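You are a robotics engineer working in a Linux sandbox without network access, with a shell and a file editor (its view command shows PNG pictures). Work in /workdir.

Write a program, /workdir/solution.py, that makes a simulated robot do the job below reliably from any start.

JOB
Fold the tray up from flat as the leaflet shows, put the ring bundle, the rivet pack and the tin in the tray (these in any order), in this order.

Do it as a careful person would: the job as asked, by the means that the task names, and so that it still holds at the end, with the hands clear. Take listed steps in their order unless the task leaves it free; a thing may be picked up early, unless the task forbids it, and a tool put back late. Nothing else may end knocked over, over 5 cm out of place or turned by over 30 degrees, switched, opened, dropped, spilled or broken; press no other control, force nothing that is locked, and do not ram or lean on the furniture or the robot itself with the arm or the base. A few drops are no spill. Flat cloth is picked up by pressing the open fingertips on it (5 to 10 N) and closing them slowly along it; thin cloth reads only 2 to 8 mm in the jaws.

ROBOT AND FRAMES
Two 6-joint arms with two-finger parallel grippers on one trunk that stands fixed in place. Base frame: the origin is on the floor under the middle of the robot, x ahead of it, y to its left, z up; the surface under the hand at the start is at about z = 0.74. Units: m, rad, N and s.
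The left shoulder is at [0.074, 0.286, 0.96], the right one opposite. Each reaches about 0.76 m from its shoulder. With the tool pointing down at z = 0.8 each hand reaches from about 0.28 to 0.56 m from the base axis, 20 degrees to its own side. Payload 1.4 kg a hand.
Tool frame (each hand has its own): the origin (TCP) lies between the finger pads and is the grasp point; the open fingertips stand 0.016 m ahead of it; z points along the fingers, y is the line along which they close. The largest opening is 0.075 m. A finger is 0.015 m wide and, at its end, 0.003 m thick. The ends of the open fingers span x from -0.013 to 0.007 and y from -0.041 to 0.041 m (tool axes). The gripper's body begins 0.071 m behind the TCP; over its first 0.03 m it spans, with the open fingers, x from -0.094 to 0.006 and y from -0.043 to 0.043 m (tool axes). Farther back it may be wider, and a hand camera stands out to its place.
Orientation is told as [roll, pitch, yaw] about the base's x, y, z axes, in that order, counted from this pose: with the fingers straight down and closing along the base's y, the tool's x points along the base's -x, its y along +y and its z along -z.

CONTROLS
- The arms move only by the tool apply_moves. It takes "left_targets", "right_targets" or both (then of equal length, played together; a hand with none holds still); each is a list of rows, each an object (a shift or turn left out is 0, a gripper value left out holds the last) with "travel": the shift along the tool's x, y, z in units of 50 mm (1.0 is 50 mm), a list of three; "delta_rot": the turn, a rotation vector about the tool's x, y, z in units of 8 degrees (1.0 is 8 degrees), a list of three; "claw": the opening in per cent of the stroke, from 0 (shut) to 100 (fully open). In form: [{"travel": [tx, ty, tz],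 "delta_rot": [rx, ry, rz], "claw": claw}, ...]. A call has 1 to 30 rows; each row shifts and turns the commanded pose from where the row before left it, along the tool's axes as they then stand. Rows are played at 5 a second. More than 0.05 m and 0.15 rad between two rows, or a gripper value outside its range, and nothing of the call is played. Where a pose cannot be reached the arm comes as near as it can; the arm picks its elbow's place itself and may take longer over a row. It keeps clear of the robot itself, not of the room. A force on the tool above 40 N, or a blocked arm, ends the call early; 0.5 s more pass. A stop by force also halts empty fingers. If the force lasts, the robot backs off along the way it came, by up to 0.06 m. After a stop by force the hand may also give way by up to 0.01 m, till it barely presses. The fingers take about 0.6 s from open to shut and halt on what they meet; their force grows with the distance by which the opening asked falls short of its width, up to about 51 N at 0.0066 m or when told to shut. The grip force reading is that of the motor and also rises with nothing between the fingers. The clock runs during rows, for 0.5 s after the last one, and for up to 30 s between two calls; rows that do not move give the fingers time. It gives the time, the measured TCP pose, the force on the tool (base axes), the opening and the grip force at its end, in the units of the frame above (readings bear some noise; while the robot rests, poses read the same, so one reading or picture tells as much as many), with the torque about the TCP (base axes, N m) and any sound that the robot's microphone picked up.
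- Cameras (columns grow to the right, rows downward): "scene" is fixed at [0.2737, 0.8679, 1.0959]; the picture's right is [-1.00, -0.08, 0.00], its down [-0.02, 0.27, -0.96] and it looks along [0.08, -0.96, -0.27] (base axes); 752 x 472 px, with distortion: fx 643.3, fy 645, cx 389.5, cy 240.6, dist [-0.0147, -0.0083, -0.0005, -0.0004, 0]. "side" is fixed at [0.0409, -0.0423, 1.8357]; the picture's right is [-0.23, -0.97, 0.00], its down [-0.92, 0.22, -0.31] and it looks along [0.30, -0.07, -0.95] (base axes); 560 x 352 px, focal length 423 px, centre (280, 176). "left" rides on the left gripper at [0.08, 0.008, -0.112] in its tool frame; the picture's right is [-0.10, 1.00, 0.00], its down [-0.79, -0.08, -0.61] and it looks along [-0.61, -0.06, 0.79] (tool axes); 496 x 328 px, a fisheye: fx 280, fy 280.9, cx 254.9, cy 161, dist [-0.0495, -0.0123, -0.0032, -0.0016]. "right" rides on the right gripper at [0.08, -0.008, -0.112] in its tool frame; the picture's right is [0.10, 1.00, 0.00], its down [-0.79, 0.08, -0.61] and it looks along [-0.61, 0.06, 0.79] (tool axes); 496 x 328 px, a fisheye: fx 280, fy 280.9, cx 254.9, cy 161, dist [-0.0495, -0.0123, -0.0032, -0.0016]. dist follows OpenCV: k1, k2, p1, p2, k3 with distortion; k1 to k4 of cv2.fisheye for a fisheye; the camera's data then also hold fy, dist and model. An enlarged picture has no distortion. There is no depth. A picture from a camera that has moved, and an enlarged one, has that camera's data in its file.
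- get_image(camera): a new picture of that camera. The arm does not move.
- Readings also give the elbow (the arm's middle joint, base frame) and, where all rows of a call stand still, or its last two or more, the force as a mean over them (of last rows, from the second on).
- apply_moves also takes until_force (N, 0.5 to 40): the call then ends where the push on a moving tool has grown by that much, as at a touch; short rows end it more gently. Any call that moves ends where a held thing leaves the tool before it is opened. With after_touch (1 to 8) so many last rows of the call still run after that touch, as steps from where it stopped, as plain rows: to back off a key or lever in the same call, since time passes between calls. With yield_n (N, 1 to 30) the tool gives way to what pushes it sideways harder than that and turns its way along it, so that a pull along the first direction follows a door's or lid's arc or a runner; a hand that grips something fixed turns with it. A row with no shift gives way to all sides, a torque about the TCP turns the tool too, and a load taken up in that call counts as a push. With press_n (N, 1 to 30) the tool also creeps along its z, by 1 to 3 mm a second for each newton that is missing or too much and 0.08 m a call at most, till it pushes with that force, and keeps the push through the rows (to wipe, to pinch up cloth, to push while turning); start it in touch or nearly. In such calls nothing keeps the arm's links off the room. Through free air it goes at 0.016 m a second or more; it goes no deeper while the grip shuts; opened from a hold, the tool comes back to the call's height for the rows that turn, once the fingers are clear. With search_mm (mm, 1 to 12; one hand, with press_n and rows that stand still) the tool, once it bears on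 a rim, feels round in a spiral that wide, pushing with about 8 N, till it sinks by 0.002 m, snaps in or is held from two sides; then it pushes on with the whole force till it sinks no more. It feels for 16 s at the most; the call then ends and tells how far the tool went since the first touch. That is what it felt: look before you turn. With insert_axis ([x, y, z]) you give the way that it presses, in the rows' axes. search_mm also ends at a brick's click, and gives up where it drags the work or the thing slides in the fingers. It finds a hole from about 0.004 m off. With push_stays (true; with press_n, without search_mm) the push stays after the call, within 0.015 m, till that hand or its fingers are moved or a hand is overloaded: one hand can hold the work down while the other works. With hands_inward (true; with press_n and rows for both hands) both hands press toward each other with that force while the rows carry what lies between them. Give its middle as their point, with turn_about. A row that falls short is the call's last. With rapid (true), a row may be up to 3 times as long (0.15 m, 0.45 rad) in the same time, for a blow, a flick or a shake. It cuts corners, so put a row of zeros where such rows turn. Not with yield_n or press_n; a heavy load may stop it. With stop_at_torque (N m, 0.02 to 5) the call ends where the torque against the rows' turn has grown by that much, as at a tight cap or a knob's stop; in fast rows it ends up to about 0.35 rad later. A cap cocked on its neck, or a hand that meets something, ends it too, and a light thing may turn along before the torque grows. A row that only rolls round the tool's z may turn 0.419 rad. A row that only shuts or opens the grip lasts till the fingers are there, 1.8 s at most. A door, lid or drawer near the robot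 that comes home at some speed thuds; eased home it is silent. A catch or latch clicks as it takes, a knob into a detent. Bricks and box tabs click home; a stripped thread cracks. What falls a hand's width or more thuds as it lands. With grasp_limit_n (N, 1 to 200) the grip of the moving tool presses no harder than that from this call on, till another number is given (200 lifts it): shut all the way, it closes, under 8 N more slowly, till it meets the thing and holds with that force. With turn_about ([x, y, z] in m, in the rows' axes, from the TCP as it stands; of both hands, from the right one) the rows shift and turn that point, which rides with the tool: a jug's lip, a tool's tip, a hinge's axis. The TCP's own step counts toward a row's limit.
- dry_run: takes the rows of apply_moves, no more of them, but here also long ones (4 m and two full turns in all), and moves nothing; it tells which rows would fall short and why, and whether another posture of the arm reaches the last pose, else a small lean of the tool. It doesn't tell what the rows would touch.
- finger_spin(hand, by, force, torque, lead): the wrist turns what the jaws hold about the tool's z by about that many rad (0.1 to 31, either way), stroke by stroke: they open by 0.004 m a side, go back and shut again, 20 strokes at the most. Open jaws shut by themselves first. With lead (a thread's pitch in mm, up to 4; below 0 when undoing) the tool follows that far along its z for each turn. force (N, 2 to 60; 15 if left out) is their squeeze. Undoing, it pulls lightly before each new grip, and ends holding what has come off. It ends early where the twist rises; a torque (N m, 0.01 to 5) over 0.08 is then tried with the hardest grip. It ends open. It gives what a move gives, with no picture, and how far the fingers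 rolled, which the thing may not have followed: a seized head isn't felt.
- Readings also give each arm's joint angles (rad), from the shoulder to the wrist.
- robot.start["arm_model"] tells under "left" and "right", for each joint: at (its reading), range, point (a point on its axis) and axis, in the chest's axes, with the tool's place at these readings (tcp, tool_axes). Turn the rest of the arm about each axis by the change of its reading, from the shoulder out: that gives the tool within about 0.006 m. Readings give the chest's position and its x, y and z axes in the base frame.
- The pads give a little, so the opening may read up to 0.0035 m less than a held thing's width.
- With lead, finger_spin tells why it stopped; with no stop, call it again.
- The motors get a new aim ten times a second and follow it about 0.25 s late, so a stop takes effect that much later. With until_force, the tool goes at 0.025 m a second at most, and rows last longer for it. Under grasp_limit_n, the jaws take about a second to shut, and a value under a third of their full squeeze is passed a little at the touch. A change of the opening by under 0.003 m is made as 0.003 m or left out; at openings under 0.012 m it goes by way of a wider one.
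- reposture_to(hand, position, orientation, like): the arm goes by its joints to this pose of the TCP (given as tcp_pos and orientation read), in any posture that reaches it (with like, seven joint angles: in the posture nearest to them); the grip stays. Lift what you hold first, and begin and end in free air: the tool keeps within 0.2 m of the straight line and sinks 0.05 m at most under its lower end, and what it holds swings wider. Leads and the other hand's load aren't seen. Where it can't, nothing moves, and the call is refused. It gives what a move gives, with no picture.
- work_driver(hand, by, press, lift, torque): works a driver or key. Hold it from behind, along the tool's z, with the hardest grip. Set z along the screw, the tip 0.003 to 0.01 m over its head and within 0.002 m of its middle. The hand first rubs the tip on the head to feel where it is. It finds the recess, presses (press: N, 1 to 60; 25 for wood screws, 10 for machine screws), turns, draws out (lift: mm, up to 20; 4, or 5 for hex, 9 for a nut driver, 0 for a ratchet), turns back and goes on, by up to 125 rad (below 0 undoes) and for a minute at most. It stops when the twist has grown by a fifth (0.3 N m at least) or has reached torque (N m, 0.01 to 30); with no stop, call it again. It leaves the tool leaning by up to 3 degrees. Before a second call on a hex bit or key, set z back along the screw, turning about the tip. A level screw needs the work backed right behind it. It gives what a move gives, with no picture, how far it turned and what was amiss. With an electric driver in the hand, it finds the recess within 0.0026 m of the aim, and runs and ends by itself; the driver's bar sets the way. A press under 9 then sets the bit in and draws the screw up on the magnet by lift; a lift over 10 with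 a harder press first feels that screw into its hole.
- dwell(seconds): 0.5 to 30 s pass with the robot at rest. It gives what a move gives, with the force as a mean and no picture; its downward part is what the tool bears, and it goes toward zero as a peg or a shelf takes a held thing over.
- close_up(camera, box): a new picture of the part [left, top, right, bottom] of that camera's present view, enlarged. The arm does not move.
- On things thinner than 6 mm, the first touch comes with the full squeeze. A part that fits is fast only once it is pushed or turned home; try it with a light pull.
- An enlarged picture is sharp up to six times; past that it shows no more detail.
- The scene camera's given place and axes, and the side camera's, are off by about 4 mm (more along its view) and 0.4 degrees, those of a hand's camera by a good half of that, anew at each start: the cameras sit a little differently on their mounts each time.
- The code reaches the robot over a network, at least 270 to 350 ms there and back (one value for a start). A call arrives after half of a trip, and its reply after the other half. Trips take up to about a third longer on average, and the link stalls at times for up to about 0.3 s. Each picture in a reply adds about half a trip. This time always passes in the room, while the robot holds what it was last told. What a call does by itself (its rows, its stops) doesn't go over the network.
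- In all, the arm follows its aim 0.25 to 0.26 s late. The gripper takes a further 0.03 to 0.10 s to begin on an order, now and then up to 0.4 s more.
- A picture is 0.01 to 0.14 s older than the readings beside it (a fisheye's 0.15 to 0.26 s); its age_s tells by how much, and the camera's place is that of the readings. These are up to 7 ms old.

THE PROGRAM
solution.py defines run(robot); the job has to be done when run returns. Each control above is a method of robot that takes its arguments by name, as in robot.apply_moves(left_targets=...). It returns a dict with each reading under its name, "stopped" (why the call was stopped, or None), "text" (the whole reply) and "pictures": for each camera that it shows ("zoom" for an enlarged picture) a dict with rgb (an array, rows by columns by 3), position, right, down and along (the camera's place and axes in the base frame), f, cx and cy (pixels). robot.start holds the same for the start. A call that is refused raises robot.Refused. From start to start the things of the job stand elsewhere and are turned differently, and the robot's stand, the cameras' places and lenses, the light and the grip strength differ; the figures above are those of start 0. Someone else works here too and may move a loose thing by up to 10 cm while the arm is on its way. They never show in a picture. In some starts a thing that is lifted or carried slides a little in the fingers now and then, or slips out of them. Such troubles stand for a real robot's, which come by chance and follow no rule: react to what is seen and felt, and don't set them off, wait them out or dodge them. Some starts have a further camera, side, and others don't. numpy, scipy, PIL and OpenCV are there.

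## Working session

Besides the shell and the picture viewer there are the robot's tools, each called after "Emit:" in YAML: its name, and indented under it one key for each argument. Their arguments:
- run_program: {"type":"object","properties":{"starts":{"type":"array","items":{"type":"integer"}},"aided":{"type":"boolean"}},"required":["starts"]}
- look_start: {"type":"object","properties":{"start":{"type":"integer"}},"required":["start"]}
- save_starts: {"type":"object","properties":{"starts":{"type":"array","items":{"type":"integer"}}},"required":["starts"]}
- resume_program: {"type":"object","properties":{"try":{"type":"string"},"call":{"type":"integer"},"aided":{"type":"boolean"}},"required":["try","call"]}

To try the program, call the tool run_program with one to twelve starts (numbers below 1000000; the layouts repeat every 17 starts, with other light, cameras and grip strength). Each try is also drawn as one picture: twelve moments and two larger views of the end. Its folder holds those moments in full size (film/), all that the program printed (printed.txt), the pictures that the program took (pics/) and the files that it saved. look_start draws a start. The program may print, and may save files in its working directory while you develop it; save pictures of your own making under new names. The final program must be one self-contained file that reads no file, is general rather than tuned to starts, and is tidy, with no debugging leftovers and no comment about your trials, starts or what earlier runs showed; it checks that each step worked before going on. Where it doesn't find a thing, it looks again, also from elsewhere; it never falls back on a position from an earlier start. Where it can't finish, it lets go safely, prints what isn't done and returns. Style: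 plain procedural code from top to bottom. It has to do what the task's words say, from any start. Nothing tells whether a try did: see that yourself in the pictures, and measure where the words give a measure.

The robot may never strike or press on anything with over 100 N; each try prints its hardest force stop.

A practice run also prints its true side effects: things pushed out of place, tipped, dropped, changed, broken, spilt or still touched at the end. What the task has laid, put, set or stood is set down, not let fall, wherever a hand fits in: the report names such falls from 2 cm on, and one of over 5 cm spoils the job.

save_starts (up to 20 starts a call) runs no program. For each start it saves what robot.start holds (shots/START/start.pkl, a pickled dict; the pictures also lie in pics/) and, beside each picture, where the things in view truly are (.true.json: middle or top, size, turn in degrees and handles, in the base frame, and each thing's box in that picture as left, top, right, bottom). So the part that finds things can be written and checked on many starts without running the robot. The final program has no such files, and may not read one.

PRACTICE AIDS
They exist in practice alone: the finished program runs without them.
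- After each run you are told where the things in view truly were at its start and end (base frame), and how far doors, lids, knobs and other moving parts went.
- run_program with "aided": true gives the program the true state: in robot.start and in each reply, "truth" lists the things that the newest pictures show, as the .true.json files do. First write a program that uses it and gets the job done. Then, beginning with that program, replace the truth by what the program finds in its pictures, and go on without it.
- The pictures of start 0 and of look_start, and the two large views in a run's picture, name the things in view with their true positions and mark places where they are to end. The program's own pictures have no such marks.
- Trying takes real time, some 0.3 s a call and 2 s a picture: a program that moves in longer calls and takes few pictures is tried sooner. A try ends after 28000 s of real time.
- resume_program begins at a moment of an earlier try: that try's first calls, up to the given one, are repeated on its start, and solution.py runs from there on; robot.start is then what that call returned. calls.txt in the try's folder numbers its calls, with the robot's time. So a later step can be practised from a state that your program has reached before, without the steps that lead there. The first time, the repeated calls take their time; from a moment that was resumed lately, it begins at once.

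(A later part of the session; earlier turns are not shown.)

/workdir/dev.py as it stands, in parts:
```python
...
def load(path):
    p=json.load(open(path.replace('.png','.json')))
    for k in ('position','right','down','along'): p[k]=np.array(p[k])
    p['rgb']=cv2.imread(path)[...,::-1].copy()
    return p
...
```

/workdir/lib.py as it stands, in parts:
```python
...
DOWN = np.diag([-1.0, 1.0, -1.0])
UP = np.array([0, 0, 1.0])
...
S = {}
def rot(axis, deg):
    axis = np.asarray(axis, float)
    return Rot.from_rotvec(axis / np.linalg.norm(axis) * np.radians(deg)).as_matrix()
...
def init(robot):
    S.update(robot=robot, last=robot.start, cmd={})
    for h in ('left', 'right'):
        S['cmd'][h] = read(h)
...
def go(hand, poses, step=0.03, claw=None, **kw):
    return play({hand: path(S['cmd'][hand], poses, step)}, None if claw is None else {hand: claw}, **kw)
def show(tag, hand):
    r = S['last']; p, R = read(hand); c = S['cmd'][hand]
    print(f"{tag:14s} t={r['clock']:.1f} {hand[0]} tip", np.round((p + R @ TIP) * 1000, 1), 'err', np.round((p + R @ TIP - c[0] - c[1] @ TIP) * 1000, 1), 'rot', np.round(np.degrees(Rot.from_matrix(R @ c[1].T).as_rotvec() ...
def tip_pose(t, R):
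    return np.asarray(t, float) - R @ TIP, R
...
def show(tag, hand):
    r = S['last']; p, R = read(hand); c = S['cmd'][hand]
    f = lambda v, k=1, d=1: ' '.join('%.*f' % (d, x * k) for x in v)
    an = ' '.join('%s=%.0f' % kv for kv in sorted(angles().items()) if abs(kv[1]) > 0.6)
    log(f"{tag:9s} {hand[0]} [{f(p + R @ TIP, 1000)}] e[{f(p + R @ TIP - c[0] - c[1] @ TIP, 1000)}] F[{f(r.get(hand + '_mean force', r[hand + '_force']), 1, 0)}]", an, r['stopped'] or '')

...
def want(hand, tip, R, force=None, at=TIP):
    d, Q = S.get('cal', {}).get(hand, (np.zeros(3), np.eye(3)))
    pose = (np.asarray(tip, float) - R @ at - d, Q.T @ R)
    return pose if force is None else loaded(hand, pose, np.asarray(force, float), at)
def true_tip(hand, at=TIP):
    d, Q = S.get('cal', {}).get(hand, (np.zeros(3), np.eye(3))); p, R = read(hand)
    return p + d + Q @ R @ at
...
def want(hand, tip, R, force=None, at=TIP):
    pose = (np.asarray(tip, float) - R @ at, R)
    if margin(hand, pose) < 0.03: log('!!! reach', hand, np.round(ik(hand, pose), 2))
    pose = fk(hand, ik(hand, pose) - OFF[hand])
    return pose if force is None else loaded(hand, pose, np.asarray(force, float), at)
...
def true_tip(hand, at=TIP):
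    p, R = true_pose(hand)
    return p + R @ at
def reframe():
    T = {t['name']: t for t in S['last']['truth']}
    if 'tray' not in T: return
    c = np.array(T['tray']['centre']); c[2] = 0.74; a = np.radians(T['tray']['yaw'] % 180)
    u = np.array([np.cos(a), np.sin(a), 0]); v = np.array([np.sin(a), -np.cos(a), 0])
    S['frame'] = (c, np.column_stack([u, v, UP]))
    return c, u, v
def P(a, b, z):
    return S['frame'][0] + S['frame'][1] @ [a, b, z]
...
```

View /workdir/pics/m.png

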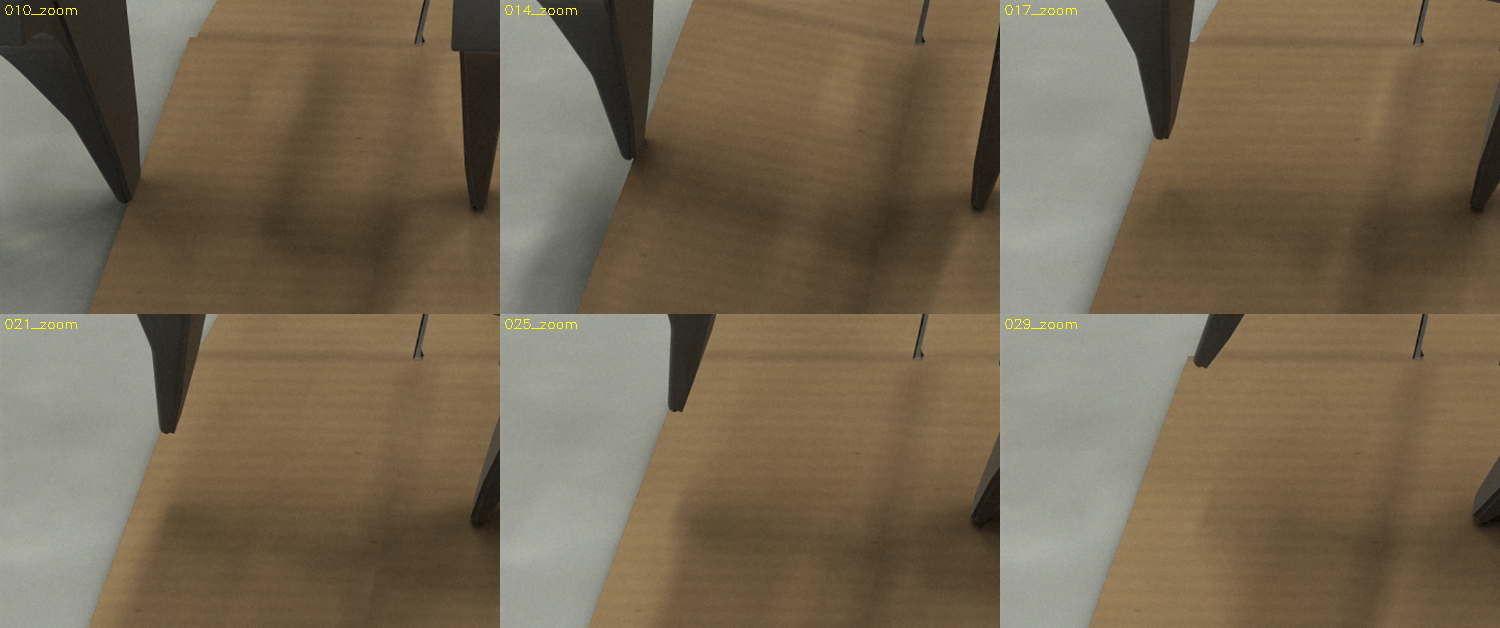

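```bash
cd /workdir; ls; cat lib.py
```

```text
calfit.py
dev.py
exp.py
ident.py
last.sh
lastpics.sh
lib.py
mont.py
pics
runs
shots
solution.py
start0
survey.py
import numpy as np, cv2
from scipy.spatial.transform import Rotation as Rot
np.set_printoptions(precision=4, suppress=True, linewidth=200)
DOWN = np.diag([-1.0, 1.0, -1.0])
UP = np.array([0, 0, 1.0])
TIP = np.array([0, 0, 0.016])
S = {}
def rot(axis, deg):
    axis = np.asarray(axis, float)
    return Rot.from_rotvec(axis / np.linalg.norm(axis) * np.radians(deg)).as_matrix()
def read(hand, r=None):
    r = r or S['last']
    return np.array(r[hand + '_tcp_pos']), Rot.from_euler('xyz', r[hand + '_orientation']).as_matrix() @ DOWN
def init(robot):
    S.update(robot=robot, last=robot.start, cmd={})
    for h in ('left', 'right'):
        S['cmd'][h] = read(h)
def line(a, b, n):
    w = Rot.from_matrix(a[1].T @ b[1]).as_rotvec()
    return [(a[0] + (b[0] - a[0]) * t, a[1] @ Rot.from_rotvec(w * t).as_matrix()) for t in np.arange(1, n + 1) / n]
def path(a, poses, step=0.03, turn=0.12):
    out = []
    for b in poses:
        n = max(np.linalg.norm(b[0] - a[0]) / step, Rot.from_matrix(a[1].T @ b[1]).magnitude() / turn, 1)
        out += line(a, b, int(np.ceil(n - 1e-6)))
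        a = b
    return out
def play(paths, claw=None, still=0, **kw):
    n = max(len(p) for p in paths.values()) + still
    rows = {}
    for h, ps in paths.items():
        a = S['cmd'][h]; rows[h] = []
        for b in list(ps) + [ps[-1] if len(ps) else a] * (n - len(ps)):
            row = {'travel': (a[1].T @ (b[0] - a[0]) / 0.05).tolist(), 'delta_rot': (Rot.from_matrix(a[1].T @ b[1]).as_rotvec() / np.radians(8)).tolist()}
            if claw and h in claw: row['claw'] = claw[h]
            rows[h].append(row); a = b
        S['cmd'][h] = a
    for i in range(0, n, 30):
        S['last'] = S['robot'].apply_moves(**{h + '_targets': r[i:i + 30] for h, r in rows.items()}, **kw)
        if S['last']['stopped']: break
    record()
    return S['last']
def go(hand, poses, step=0.03, claw=None, **kw):
    return play({hand: path(S['cmd'][hand], poses, step)}, None if claw is None else {hand: claw}, **kw)
def show(tag, hand):
    r = S['last']; p, R = read(hand); c = S['cmd'][hand]
    print(f"{tag:14s} t={r['clock']:.1f} {hand[0]} tip", np.round((p + R @ TIP) * 1000, 1), 'err', np.round((p + R @ TIP - c[0] - c[1] @ TIP) * 1000, 1), 'rot', np.round(np.degrees(Rot.from_matrix(R @ c[1].T).as_rotvec()), 1), 'F', r.get(hand + '_mean force', r[hand + '_force']), 'w', r[hand + '_grip_width'], r['stopped'] or '')
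def tip_pose(t, R):
    return np.asarray(t, float) - R @ TIP, R
def angles(r=None):
    r = r or S['last']
    return {''.join(w[0] for w in t['name'].split()[1:]): t['now'] for t in r.get('truth', []) if 'now' in t}
LOW = np.array([-2.583, -1.536, 0.35, -1.536, 0.035, -2.059])
HIGH = np.array([3.019, 2.059, 3.054, 1.536, 3.107, 2.059])
def ik(hand, pose):
    p, R = pose
    s = 1.0 if hand == 'right' else -1.0
    w = p + R @ [-0.044, 0, -0.166] - [0.06, -0.3 * s, 0.96]
    az = np.arctan2(w[1], w[0])
    e = np.array([np.cos(az), np.sin(az), 0]); n = np.array([-e[1], e[0], 0])
    a = R[:, 2]
    side = np.arcsin(np.clip(a @ n, -1, 1))
    pitch = np.arctan2(a @ e, a[2]) % (2 * np.pi)
    r = w @ e - 0.02 - 0.074 * np.sin(pitch); z = w[2] - 0.074 * np.cos(pitch)
    c = (r * r + z * z - 0.264 ** 2 - 0.2522 ** 2) / (2 * 0.264 * 0.2522)
    bend = np.arccos(np.clip(c, -1, 1))
    q2 = np.arctan2(r, z) - np.arctan2(0.2522 * np.sin(bend), 0.264 + 0.2522 * np.cos(bend))
    q3 = bend + 0.24
    x0 = np.cos(pitch) * e - np.sin(pitch) * UP
    q6 = np.arctan2(np.cross(x0, R[:, 0]) @ a, x0 @ R[:, 0])
    return np.array([az * s, q2, q3, pitch - q2 - q3, np.pi / 2 - side * s, q6 * s])
def margin(hand, pose):
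    q = ik(hand, pose)
    return min((q - LOW).min(), (HIGH - q).min())
_log = None
def log(*a):
    global _log
    if _log is None: _log = open('log.txt', 'w')
    print(*a, file=_log, flush=True)
def show(tag, hand):
    r = S['last']; p, R = read(hand); c = S['cmd'][hand]
    f = lambda v, k=1, d=1: ' '.join('%.*f' % (d, x * k) for x in v)
    an = ' '.join('%s=%.0f' % kv for kv in sorted(angles().items()) if abs(kv[1]) > 0.6)
    log(f"{tag:9s} {hand[0]} [{f(p + R @ TIP, 1000)}] e[{f(p + R @ TIP - c[0] - c[1] @ TIP, 1000)}] F[{f(r.get(hand + '_mean force', r[hand + '_force']), 1, 0)}]", an, r['stopped'] or '')

import pickle
def record():
    with open('rec.pkl', 'ab') as f:
        pickle.dump((dict(S['cmd']), {k: v for k, v in S['last'].items() if k not in ('pictures', 'text')}), f)
def fk(hand, q):
    s = 1.0 if hand == 'right' else -1.0
    az = q[0] * s; pitch = q[1] + q[2] + q[3]; side = (np.pi / 2 - q[4]) * s
    e = np.array([np.cos(az), np.sin(az), 0]); n = np.array([-e[1], e[0], 0])
    arm = lambda t: np.sin(t) * e + np.cos(t) * UP
    w = np.array([0.06, -0.3 * s, 0.96]) + 0.02 * e + 0.264 * arm(q[1]) + 0.2522 * arm(q[1] + q[2] - 0.24) + 0.074 * arm(pitch)
    a = np.cos(side) * arm(pitch) + np.sin(side) * n
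    x0 = arm(pitch + np.pi / 2)
    x = np.cos(q[5] * s) * x0 + np.sin(q[5] * s) * np.cross(a, x0)
    R = np.column_stack([x, np.cross(a, x), a])
    return w - R @ [-0.044, 0, -0.166], R
STIFF = np.array([80.0, 80, 80, 11, 11, 10])
def loaded(hand, pose, force, at=TIP):
    q = ik(hand, pose); tau = np.zeros(6)
    for i in range(6):
        p, R = fk(hand, q + 1e-5 * np.eye(6)[i])
        tau[i] = (p + R @ at - pose[0] - pose[1] @ at) @ force / 1e-5
    return fk(hand, q + tau / STIFF)
from scipy.optimize import least_squares
from scipy.ndimage import map_coordinates
QUARTER = np.array([(0, 118.5), (99.5, 118.5), (99.5, 117), (135, 114.5), (159.3, 101), (159.3, 72), (155.5, 68), (153.5, 68), (153.5, 64), (207, 61), (207, 48), (209, 46), (209, 24), (207, 22), (207, 0)]) / 1000
def outline_distance(uv):
    p = np.abs(uv)[:, None]
    a, d = QUARTER[:-1], np.diff(QUARTER, axis=0)
    t = np.clip(((p - a) * d).sum(-1) / (d * d).sum(-1), 0, 1)
    off = p - a - t[..., None] * d
    dist = np.linalg.norm(off, axis=-1); k = dist.argmin(1); i = np.arange(len(k))
    return dist[i, k] * np.sign(d[k, 0] * off[i, k, 1] - d[k, 1] * off[i, k, 0])
def axes(pic):
    return np.column_stack([pic['right'], pic['down'], pic['along']])
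def rays(pic, px):
    K = np.array([[pic['f'], 0, pic['cx']], [0, pic.get('fy', pic['f']), pic['cy']], [0, 0, 1.0]])
    px = np.asarray(px, float).reshape(-1, 1, 2)
    if pic.get('model') == 'fisheye':
        n = cv2.fisheye.undistortPoints(px, K, np.asarray(pic['dist'], float))
    else:
        n = cv2.undistortPoints(px, K, np.asarray(pic.get('dist', np.zeros(5)), float))
    d = np.c_[n.reshape(-1, 2), np.ones(len(px))]
    return d / np.linalg.norm(d, axis=1)[:, None]
def card_edge(pic):
    im = cv2.GaussianBlur(pic['rgb'].astype(np.float32), (0, 0), 0.8) + 1
    lum = im.mean(2); warm = np.log(im[..., 0] / im[..., 2])
    grey = np.percentile(warm[lum > 0.6 * np.percentile(lum, 90)], 10)
    mask = ((warm > grey + 0.33) & (lum > 45)).astype(np.uint8)
    n, lab, st, _ = cv2.connectedComponentsWithStats(cv2.morphologyEx(mask, cv2.MORPH_CLOSE, np.ones((5, 5), np.uint8)))
    mask = (lab == 1 + st[1:, 4].argmax()).astype(np.uint8)
    c = max(cv2.findContours(mask, cv2.RETR_EXTERNAL, cv2.CHAIN_APPROX_NONE)[0], key=len)[:, 0].astype(float)
    t = np.roll(c, -3, 0) - np.roll(c, 3, 0); nrm = np.c_[-t[:, 1], t[:, 0]] / (np.linalg.norm(t, axis=1)[:, None] + 1e-9)
    s = np.arange(-4, 4.01, 0.25); pts = c[:, None] + nrm[:, None] * s[:, None]
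    samp = lambda ch: map_coordinates(ch, [pts[..., 1], pts[..., 0]], order=1, cval=0)
    b = samp(im[..., 0] - np.exp(grey) * im[..., 2]); l = samp(lum)
    ok = (l[:, -1] > 0.8 * l[:, 0]) & (l[:, 0] > 40) & (b[:, -1] < 0.45 * b[:, 0])
    frac = np.clip((b - b[:, -1:]) / (b[:, :1] - b[:, -1:] + 1e-6), 0, 1).mean(1)
    return (c + nrm * (frac * 8.25 - 4.125)[:, None])[ok]
def fit_hand(pic, tcp, centre, yaw, edge=None):
    """true pose of the hand given the blank's place: returns shift and turn about the TCP"""
    d = rays(pic, card_edge(pic) if edge is None else edge) @ axes(pic).T
    B = rot(UP, yaw)
    def res(x):
        Q = Rot.from_rotvec(x[3:]).as_matrix(); o = tcp + x[:3] + Q @ (pic['position'] - tcp); dd = d @ Q.T
        k = (0.742 - o[2]) / np.minimum(dd[:, 2], -0.05)
        return np.r_[outline_distance(((o + dd * k[:, None] - centre) @ B)[:, :2]) / k * 280, x[:3] / 0.01, x[3:] / 0.1]
    x = np.zeros(6)
    for sc in (10, 3, 0.7):
        x = least_squares(res, x, loss='cauchy', f_scale=sc, x_scale=[0.01] * 3 + [0.05] * 3).x
    r = res(x)[:-6]
    return x, np.median(np.abs(r)), (np.abs(r) < 1).sum(), len(r)
def tray_truth():
    t = [t for t in S['last']['truth'] if t['name'] == 'tray'][0]
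    return np.array(t['centre']), t['yaw']
def look(hand, centre, yaw):
    pic = S['robot'].get_image(camera=hand)['pictures'][hand]
    x, m, n, N = fit_hand(pic, read(hand)[0], centre, yaw)
    S.setdefault('cal', {})[hand] = (x[:3], Rot.from_rotvec(x[3:]).as_matrix())
    log('look', hand, np.round(x[:3] * 1000, 1), np.round(np.degrees(x[3:]), 1), round(m, 2), n, N)
def want(hand, tip, R, force=None, at=TIP):
    d, Q = S.get('cal', {}).get(hand, (np.zeros(3), np.eye(3)))
    pose = (np.asarray(tip, float) - R @ at - d, Q.T @ R)
    return pose if force is None else loaded(hand, pose, np.asarray(force, float), at)
def true_tip(hand, at=TIP):
    d, Q = S.get('cal', {}).get(hand, (np.zeros(3), np.eye(3))); p, R = read(hand)
    return p + d + Q @ R @ at
def show(tag, hand, at=TIP):
    r = S['last']; p, R = read(hand); c = S['cmd'][hand]
    f = lambda v, k=1, d=1: ' '.join('%.*f' % (d, x * k) for x in v)
    an = ' '.join('%s=%.0f' % kv for kv in sorted(angles().items()) if abs(kv[1]) > 0.6)
    t = true_tip(hand, at)
    if 'frame' in S: t = (t - S['frame'][0]) @ S['frame'][1]
    log(f"{tag:9s} {hand[0]} [{f(t, 1000)}] F[{f(r.get(hand + '_mean force', r[hand + '_force']), 1, 0)}] w{r[hand + '_grip_width'] * 1000:.0f}", an, r['stopped'] or '')
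OFF = {'right': np.radians([1.1, -1.9, 2.0, -3.1, 1.3, -4.8]), 'left': np.radians([1.0, 0.5, -0.4, -0.3, 2.8, -0.3])}
def want(hand, tip, R, force=None, at=TIP):
    pose = (np.asarray(tip, float) - R @ at, R)
    if margin(hand, pose) < 0.03: log('!!! reach', hand, np.round(ik(hand, pose), 2))
    pose = fk(hand, ik(hand, pose) - OFF[hand])
    return pose if force is None else loaded(hand, pose, np.asarray(force, float), at)
def true_pose(hand):
    return fk(hand, ik(hand, read(hand)) + OFF[hand])
def true_tip(hand, at=TIP):
    p, R = true_pose(hand)
    return p + R @ at
def reframe():
    T = {t['name']: t for t in S['last']['truth']}
    if 'tray' not in T: return
    c = np.array(T['tray']['centre']); c[2] = 0.74; a = np.radians(T['tray']['yaw'] % 180)
    u = np.array([np.cos(a), np.sin(a), 0]); v = np.array([np.sin(a), -np.cos(a), 0])
    S['frame'] = (c, np.column_stack([u, v, UP]))
    return c, u, v
def P(a, b, z):
    return S['frame'][0] + S['frame'][1] @ [a, b, z]
def project(p, X):
    c = (np.asarray(X) - p['position']) @ axes(p)
    x = c[..., 0] / c[..., 2]; y = c[..., 1] / c[..., 2]
    if p.get('model') == 'fisheye':
        rr = np.hypot(c[..., 0], c[..., 1]) + 1e-12; th = np.arctan2(rr, c[..., 2]); k = p['dist']
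        td = th * (1 + k[0] * th ** 2 + k[1] * th ** 4 + k[2] * th ** 6 + k[3] * th ** 8); x = c[..., 0] / rr * td; y = c[..., 1] / rr * td
    elif 'dist' in p:
        k1, k2, p1, p2, k3 = p['dist']; r2 = x * x + y * y; g = 1 + k1 * r2 + k2 * r2 ** 2 + k3 * r2 ** 3
        x, y = x * g + 2 * p1 * x * y + p2 * (r2 + 2 * x * x), y * g + p1 * (r2 + 2 * y * y) + 2 * p2 * x * y
    return np.stack([x * p['f'] + p['cx'], y * p.get('fy', p['f']) + p['cy']], -1)
def peek(X, size=0.12, cam='scene'):
    p = S['robot'].start['pictures'][cam]; c = project(p, X); r = size / 2 * p['f'] / np.linalg.norm(X - p['position'])
    H, W = p['rgb'].shape[:2]
    S['robot'].close_up(camera=cam, box=[int(max(c[0] - r, 0)), int(max(c[1] - r * 0.63, 0)), int(min(c[0] + r, W)), int(min(c[1] + r * 0.63, H))])
```

```bash
cd /workdir; cat exp.py; cat dev.py; cat last.sh lastpics.sh; cat mont.py; ls runs
```

```text
def run(robot):
    init(robot); c,u,v=reframe()
    R=rot(UP,92)@DOWN; h='right'
    go('left',[tip_pose([0.25,0.3,0.9],DOWN)])
    go(h,[tip_pose(P(-0.15,0.05,0.12),rot(UP,45)@DOWN),tip_pose(P(-0.06,0.09,0.04),R)],claw=100,still=2)
    robot.get_image(camera='side')
    A=lambda w: np.array([0,w/2+0.0015,0.016]); B=lambda w: np.array([0,-w/2,0.016])
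    W=lambda: S['last'][h+'_grip_width']
    def sh(tag):
        show(tag+' g%.0f'%S['last'][h+'_grasp_force']+' B'+str(np.round(((true_tip(h,B(W()))-c)@S['frame'][1])[1:]*1000,1)),h,A(W()))
    Rt=lambda t: rot(u,-t)@R
    U=0.0; pa=P(U,0.047,0.002)
    go(h,[want(h,pa+0.01*UP,Rt(-2.5),None,A(0.075))],step=0.01,still=2); sh('hover')
    go(h,[want(h,pa,Rt(-2.5),None,A(0.075)),want(h,pa,Rt(-2.5),-28*UP,A(0.075))],step=0.008,still=2); sh('down')
    go(h,[want(h,pa,Rt(-2.5),-28*UP,A(0.069))],claw=84,grasp_limit_n=14,still=5); sh('limit')
    pa=true_tip(h,A(W())); pa[2]=0.742
    for t in (0,4,8,10,12,14,16,18,20,23,26,30):
        go(h,[want(h,pa,Rt(t),-30*UP,A(W()))],step=0.006,still=1); sh('tilt %d'%t)
        if t in (0,8,12,16,20,30): peek(P(U,0.095,0.012),0.1)
    go(h,[want(h,pa,Rt(30),-15*UP,A(0.075))],claw=100,still=3); sh('open')
    go(h,[want(h,pa,Rt(t),-15*UP,A(0.075)) for t in (25,15,5,0)],still=2); sh('upright')
import json, cv2, numpy as np
def load(path):
    p=json.load(open(path.replace('.png','.json')))
    for k in ('position','right','down','along'): p[k]=np.array(p[k])
    p['rgb']=cv2.imread(path)[...,::-1].copy()
    return p
def project(p,X):
    R=np.array([p['right'],p['down'],p['along']]); c=(np.asarray(X)-p['position'])@R.T
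    x=c[...,0]/c[...,2]; y=c[...,1]/c[...,2]
    if p.get('model')=='fisheye':
        rr=np.hypot(c[...,0],c[...,1])+1e-12; th=np.arctan2(rr,c[...,2]); k=p['dist']
        td=th*(1+k[0]*th**2+k[1]*th**4+k[2]*th**6+k[3]*th**8); x=c[...,0]/rr*td; y=c[...,1]/rr*td
    elif 'dist' in p:
        k1,k2,p1,p2,k3=p['dist']; r2=x*x+y*y; g=1+k1*r2+k2*r2**2+k3*r2**3
        x,y=x*g+2*p1*x*y+p2*(r2+2*x*x), y*g+p1*(r2+2*y*y)+2*p2*x*y
    return np.stack([x*p['f']+p['cx'],y*p.get('fy',p['f'])+p['cy']],-1)
def rectify(p,o,u,v,nu,nv,s):
    a=(np.arange(nu)-nu/2)*s; b=(np.arange(nv)-nv/2)*s
    X=np.asarray(o)+a[None,:,None]*np.asarray(u)+b[:,None,None]*np.asarray(v)
    m=project(p,X).astype(np.float32)
    return cv2.remap(p['rgb'],m[...,0],m[...,1],cv2.INTER_CUBIC)
def grid(im,s,step=0.01):
    im=im.copy(); h,w=im.shape[:2]; n=step/s; o=im.copy()
    for i in range(-int(w/2/n),int(w/2/n)+1):
        x=int(round(w/2+i*n)); cv2.line(o,(x,0),(x,h),(0,0,255) if i%5 else (255,0,0),1)
        if i%2==0: cv2.putText(im,str(int(round(i*step*1000))),(x-8,10),0,0.35,(255,255,0),1); cv2.putText(o,str(int(round(i*step*1000))),(x-8,10),0,0.35,(255,255,0),1)
    for i in range(-int(h/2/n),int(h/2/n)+1):
        y=int(round(h/2+i*n)); cv2.line(o,(0,y),(w,y),(0,0,255) if i%5 else (255,0,0),1)
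        if i%2==0: cv2.putText(im,str(int(round(i*step*1000))),(0,y+4),0,0.35,(255,255,0),1); cv2.putText(o,str(int(round(i*step*1000))),(0,y+4),0,0.35,(255,255,0),1)
    return cv2.addWeighted(im,0.7,o,0.3,0)
#!/bin/bash
d=$(ls -d /workdir/runs/* | sort -V | tail -1); echo $d; cut -c1-${1:-220} $d/log.txt $d/printed.txt; ls $d/pics | grep png | grep -v ^000 | tr '\n' ' '
#!/bin/bash
d=$(ls -d /workdir/runs/* | sort -V | tail -1); python3 /workdir/mont.py /workdir/pics/m.png ${1:-2} ${2:-600} $(ls $d/pics/*.png | grep -v /000_ | tail -${3:-100})
import sys, cv2, numpy as np
def mont(files, out, cols=2, w=752):
    ims=[]
    for f in files:
        im=cv2.imread(f) if isinstance(f,str) else f
        h=int(round(w*472/752)); s=min(w/im.shape[1],h/im.shape[0])
        im=cv2.resize(im,None,fx=s,fy=s,interpolation=cv2.INTER_AREA if s<1 else cv2.INTER_CUBIC)
        c=np.zeros((h,w,3),np.uint8); c[:im.shape[0],:im.shape[1]]=im[:h,:w]
        if isinstance(f,str): cv2.putText(c,f.split('/')[-1][:-4],(4,14),0,0.45,(0,255,255),1)
        ims.append(c)
    while len(ims)%cols: ims.append(np.zeros_like(ims[0]))
    cv2.imwrite(out,np.vstack([np.hstack(ims[i:i+cols]) for i in range(0,len(ims),cols)]))
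if __name__=='__main__':
    mont(sys.argv[4:],sys.argv[1],int(sys.argv[2]),int(sys.argv[3]))
002_start0
003_start0
004_start0
005_start0
006_start0
007_start0
008_start0
009_start0
010_start0
011_start0
012_start0
012_start11
013_start0
014_start0
```

View /workdir/start0/pics/000_scene.png

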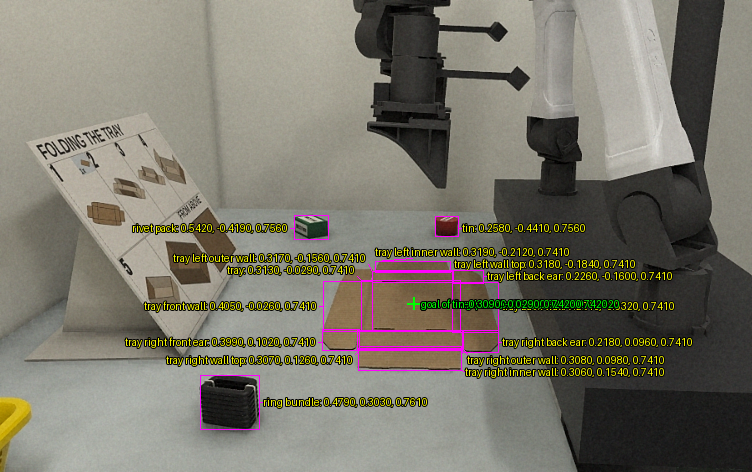

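```bash
cd /workdir; for r in 011 013 014; do echo == $r; cut -c1-150 runs/${r}_start0/log.txt; done; python3 - <<'E'
import json
t=json.load(open('shots/0/pics/000_scene.true.json'))
for x in (t if isinstance(t,list) else t['things']): 
    if 'front' in x['name'] or x['name']=='tray' or 'goal' in x['name']: print(x)
E
```

```text
== 011
look right [6.7 7.  2.2] [-0.7 -2.5  4.9] 0.11 413 415
hover     r [-30.6 46.3 13.4] F[-4 -3 0] w75  
     B [-30.4 122.8  13.5] 0.1 0.075
down      r [-29.9 47.5 2.5] F[1 1 15] w75  
     B [-29.8 124.    2.9] 0.1 0.075
tilt -1   r [-30.2 47.8 2.6] F[-3 -1 15] w75  
     B [-30.1 124.3   2.4] 0.0 0.075
tilt -2   r [-30.4 47.7 3.2] F[-3 -1 15] w75  
     B [-30.4 124.1   1.4] 0.1 0.075
tilt -3   r [-30.4 48.3 3.3] F[-6 -3 15] w74  
     B [-30.2 124.3   0.6] 0.0 0.0745
tilt -4   r [-30.3 48.4 4.0] F[-7 -2 15] w74  
     B [-30.3 124.4   0.7] 0.1 0.0745
tilt      r [-30.3 48.2 3.0] F[1 2 14] w75  
     B [-30.1 124.6   0.8] 0.1 0.075
close     r [-30.2 48.9 3.0] F[-1 0 15] w71  
     B [-30.  121.4   0.6] 0.3 0.0711
close     r [-30.0 48.8 3.3] F[2 2 14] w69  
     B [-29.8 119.1   0.9] 8.9 0.0688
close     r [-29.4 51.8 3.3] F[2 1 14] w64 fw=1 
     B [-28.9 117.6   1.5] 8.2 0.0643
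limit     r [-29.4 51.9 3.2] F[1 1 14] w64 fw=1 
     B [-28.9 117.7   1.6] 7.7 0.0643
tilt -1   r [-29.9 52.4 2.9] F[2 2 18] w64 fw=2 
     B [-29.6 118.2   1.9] 7.8 0.0643
tilt 0    r [-30.0 52.4 2.6] F[2 2 17] w64 fw=3 
     B [-29.5 118.1   3. ] 7.9 0.0642
tilt 2    r [-29.8 52.2 2.1] F[2 2 16] w64 fw=5 
     B [-29.3 117.8   4.2] 6.9 0.0642
tilt 4    r [-29.6 52.1 1.6] F[2 2 17] w64 fw=8 
     B [-29.2 117.5   6.1] 6.3 0.064
tilt 7    r [-29.6 51.9 0.9] F[3 2 16] w64 fw=12 
     B [-29.1 116.8   8.9] 5.0 0.0639
tilt 10   r [-29.1 54.3 0.2] F[1 0 16] w61 fw=15 
     B [-28.5 115.9  11.4] 6.7 0.0611
tilt 15   r [-29.6 55.7 -0.7] F[1 1 15] w52 fw=3 
     B [-29.3 107.8  13.3] 0.0 0.0525
tilt 20   r [-28.9 55.2 -1.9] F[2 1 14] w52 fw=3 
     B [-28.7 105.7  17. ] 0.1 0.0524
tilt 25   r [-28.7 55.4 -3.1] F[3 1 12] w52 fw=3 
     B [-28.9 103.6  20.1] 0.0 0.052
tilt 30   r [-28.8 55.5 -3.6] F[3 1 12] w52 fw=3 
     B [-29.5 101.7  23.4] 0.1 0.052
open      r [-28.5 54.2 -4.4] F[4 0 13] w74 fw=3 
     B [-29.4 118.   36. ] 0.1 0.074
== 013
hover g0 B[123.8  11.3] r [-19.7 47.3 14.1] F[-6 -6 1] w75  
down g0 B[125.4   2.7] r [-19.7 49.0 4.2] F[-6 -3 28] w75  
limit g10 B[119.3   2.7] r [-19.5 49.5 4.3] F[-0 1 28] w68  
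tilt 0 g9 B[119.1   4.3] r [-19.6 49.3 4.1] F[1 0 29] w68 fw=2 
tilt 4 g9 B[117.2   8.3] r [-18.8 47.9 3.8] F[0 -0 30] w68 fw=7 
tilt 10 g11 B[115.   15.3] r [-20.3 47.1 3.7] F[-2 -2 30] w67 fw=15 
tilt 15 g0 B[96.7 14.3] r [-21.3 49.1 2.9] F[-4 -1 30] w48  
tilt 20 g0 B[61.7  5.8] r [-22.5 50.7 2.4] F[-6 2 29] w10  
tilt 25 g33 B[50.5  0.3] r [-23.8 49.2 -0.4] F[-2 -0 27] w0  
tilt 30 g33 B[48.5 -0.7] r [-24.0 47.2 -1.5] F[-0 -2 27] w0  
tilt 35 g33 B[48.5  0.2] r [-23.6 47.3 -0.6] F[1 1 27] w0  
open g0 B[114.1  51.1] r [-20.2 53.8 5.3] F[-1 1 13] w74  
upright g0 B[132.6   8.7] r [-18.4 56.2 5.7] F[-3 -2 16] w75  
== 014
hover g0 B[123.4  10.9] r [-1.3 47.0 14.0] F[-4 -4 1] w75  
down g0 B[125.    2.9] r [-1.1 48.5 4.6] F[-5 -2 29] w75  
limit g14 B[119.7   3.1] r [-0.8 49.9 4.6] F[-2 -1 28] w68  
tilt 0 g13 B[119.7   4. ] r [-1.4 49.9 4.3] F[1 0 29] w68 fw=1 
tilt 4 g13 B[117.4   7.7] r [-1.9 48.1 3.7] F[1 2 30] w68 fw=6 
tilt 8 g11 B[115.4  11.7] r [-2.3 46.8 3.5] F[-0 0 30] w68 fw=11 
tilt 10 g0 B[113.1  13.8] r [-3.1 47.2 3.3] F[-0 0 30] w65  
tilt 12 g0 B[109.4  15.6] r [-4.0 47.4 3.1] F[-1 1 29] w62  
tilt 14 g0 B[108.   16.7] r [-3.7 46.5 2.5] F[-1 1 30] w62  
tilt 16 g0 B[107.5  19.3] r [-4.2 46.7 2.7] F[-1 -0 30] w62  
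tilt 18 g0 B[106.6  21.3] r [-4.8 46.5 2.3] F[-0 1 30] w62  
tilt 20 g0 B[105.2  22.6] r [-5.1 46.0 1.6] F[-1 1 29] w61  
tilt 23 g0 B[103.2  24.6] r [-5.7 45.2 0.7] F[-1 -1 29] w61  
tilt 26 g0 B[102.2  26.8] r [-6.3 45.5 0.3] F[-0 -0 29] w61  
tilt 30 g0 B[99.3 28.9] r [-7.0 44.6 -1.3] F[0 0 29] w61  
open g0 B[113.7  44.1] r [-2.8 48.7 5.2] F[-3 -1 17] w74  
upright g0 B[127.3   7.8] r [-1.5 51.0 6.2] F[-3 -2 17] w75  
{'name': 'tray', 'centre': [0.313, -0.029, 0.741], 'size': [0.201, 0.132, 0.002], 'yaw': 92.0, 'tilt': 0, 'foot_top_z': [0.74, 0.742], 'box': [361, 280, 460, 331]}
{'name': 'tray right front ear', 'centre': [0.399, 0.102, 0.741], 'handles': [[0.394, 0.126, 0.741]], 'moves': 'turns', 'axis': [1.0, 0.03, 0.0], 'pivot': [0.402, 0.073, 0.741], 'now': 0.0, 'shut_open': [90.0, 0.0], 'box': [322, 329, 359, 350]}
{'name': 'tray front wall', 'centre': [0.405, -0.026, 0.741], 'moves': 'turns', 'axis': [0.03, -1.0, 0.0], 'pivot': [0.379, -0.027, 0.741], 'now': 0.0, 'shut_open': [90.0, 0.0], 'box': [323, 281, 372, 331]}
```

```bash
cd /workdir; ls pics runs/002_start0/pics runs/003_start0/pics runs/014_start0/pics| grep -v json | tr '\n' ' '
```

```text
pics: m.png m2.png scenes0.png scenes1.png  runs/002_start0/pics: 000_left.png 000_right.png 000_scene.png 000_side.png 001_zoom.png 002_zoom.png 003_zoom.png 004_zoom.png 005_zoom.png 006_zoom.png  runs/003_start0/pics: 000_left.png 000_right.png 000_scene.png 000_side.png 010_left.png 011_zoom.png 012_zoom.png 014_zoom.png 015_zoom.png 016_zoom.png  runs/014_start0/pics: 000_left.png 000_right.png 000_scene.png 000_side.png 004_side.png 010_zoom.png 014_zoom.png 017_zoom.png 021_zoom.png 025_zoom.png 029_zoom.png 
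```

```bash
cd /workdir; python3 mont.py pics/m.png 2 752 runs/014_start0/pics/010_zoom.png runs/014_start0/pics/014_zoom.png runs/002_start0/pics/001_zoom.png runs/002_start0/pics/002_zoom.png
```

```text
(no output)
```

View /workdir/pics/m.png

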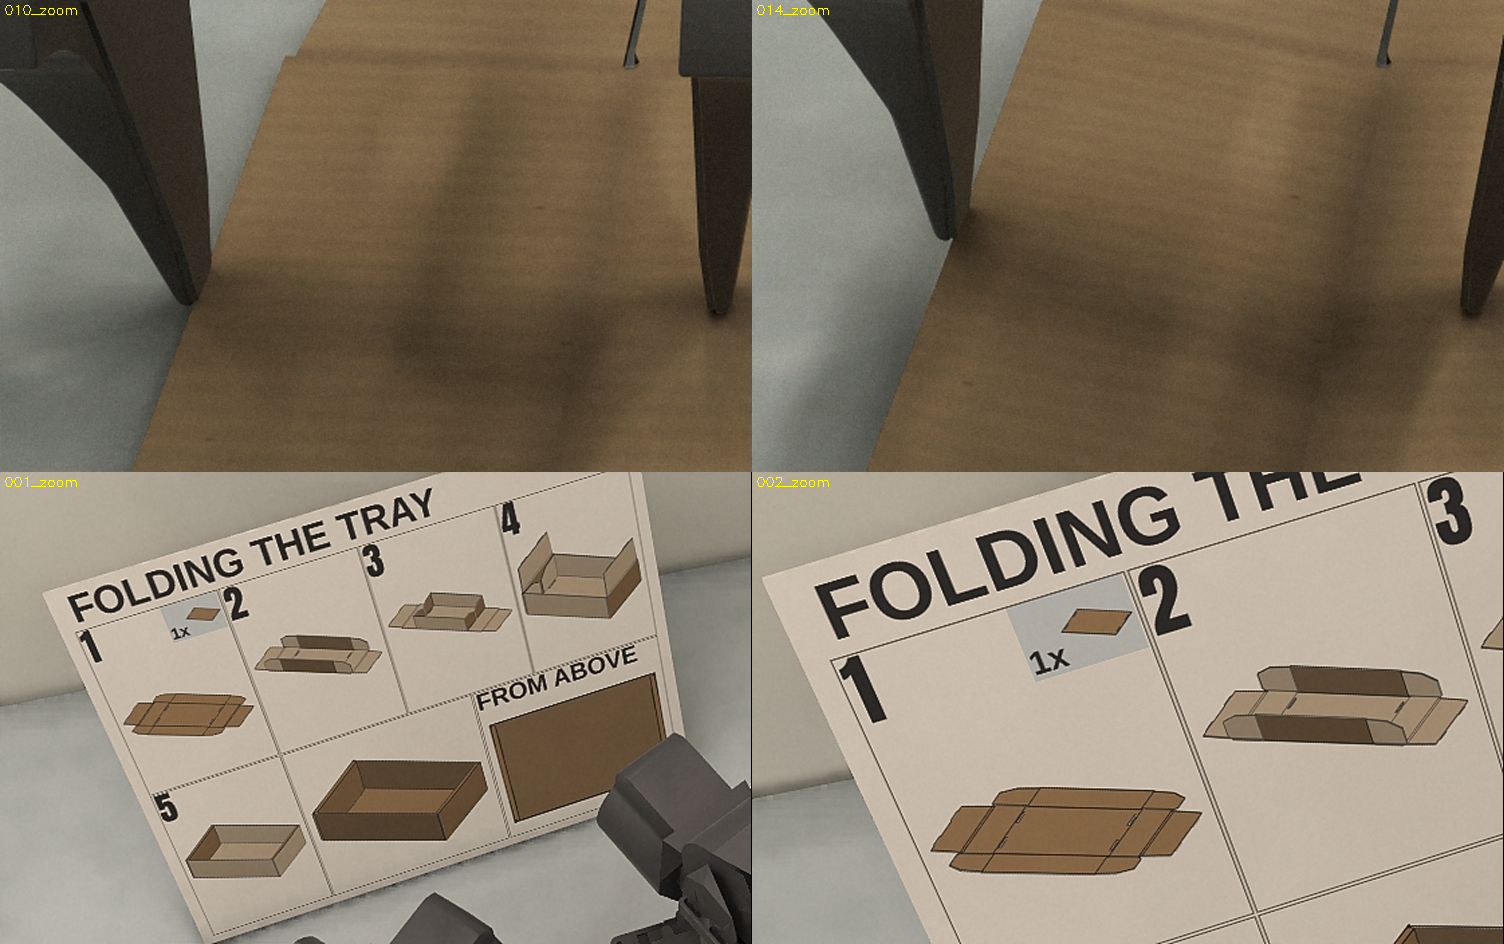

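```bash
cd /workdir; cat > exp.py <<'E'
def run(robot):
    init(robot); c,u,v=reframe()
    R=rot(UP,92)@DOWN; h='right'
    go('left',[tip_pose([0.25,0.3,0.9],DOWN)])
    go(h,[tip_pose(P(-0.15,0.05,0.12),rot(UP,45)@DOWN),tip_pose(P(-0.06,0.09,0.04),R)],claw=100,still=2)
    A=lambda w: np.array([0,w/2+0.0015,0.016]); B=lambda w: np.array([0,-w/2,0.016])
    W=lambda: S['last'][h+'_grip_width']
    def sh(tag):
        show(tag+' g%.0f'%S['last'][h+'_grasp_force']+' B'+str(np.round(((true_tip(h,B(W()))-S['frame'][0])@S['frame'][1])[1:]*1000,1)),h,A(W()))
    Rt=lambda t: rot(u,-t)@R
    for k,(sq,press,T) in enumerate([(6,20,22),(6,20,26),(6,20,30),(6,20,30)]):
        reframe()
        pm=P(0,0.084,0.001)
        go(h,[want(h,pm+0.03*UP,Rt(-2)),want(h,pm+0.01*UP,Rt(-2))],step=0.02,claw=100,still=3); sh('hover')
        go(h,[want(h,pm,Rt(-2)),want(h,pm,Rt(-2),-press*UP)],step=0.008,still=2); sh('down')
        go(h,[S['cmd'][h]],claw=0,grasp_limit_n=sq,still=6); sh('limit')
        pa=true_tip(h,A(W())); pa[2]=0.742
        go(h,[want(h,pa,Rt(t),-press*UP,A(W())) for t in np.linspace(-1,T,6)],step=0.03); sh('tilt %d'%T)
        go(h,[want(h,pa,Rt(T),-press*UP,A(0.075))],claw=100,still=3); sh('open')
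        go(h,[want(h,pa+0.02*UP,Rt(T),None,A(0.075))],still=1); sh('up')
E
cat lib.py exp.py > solution.py
```

```text
(no output)
```

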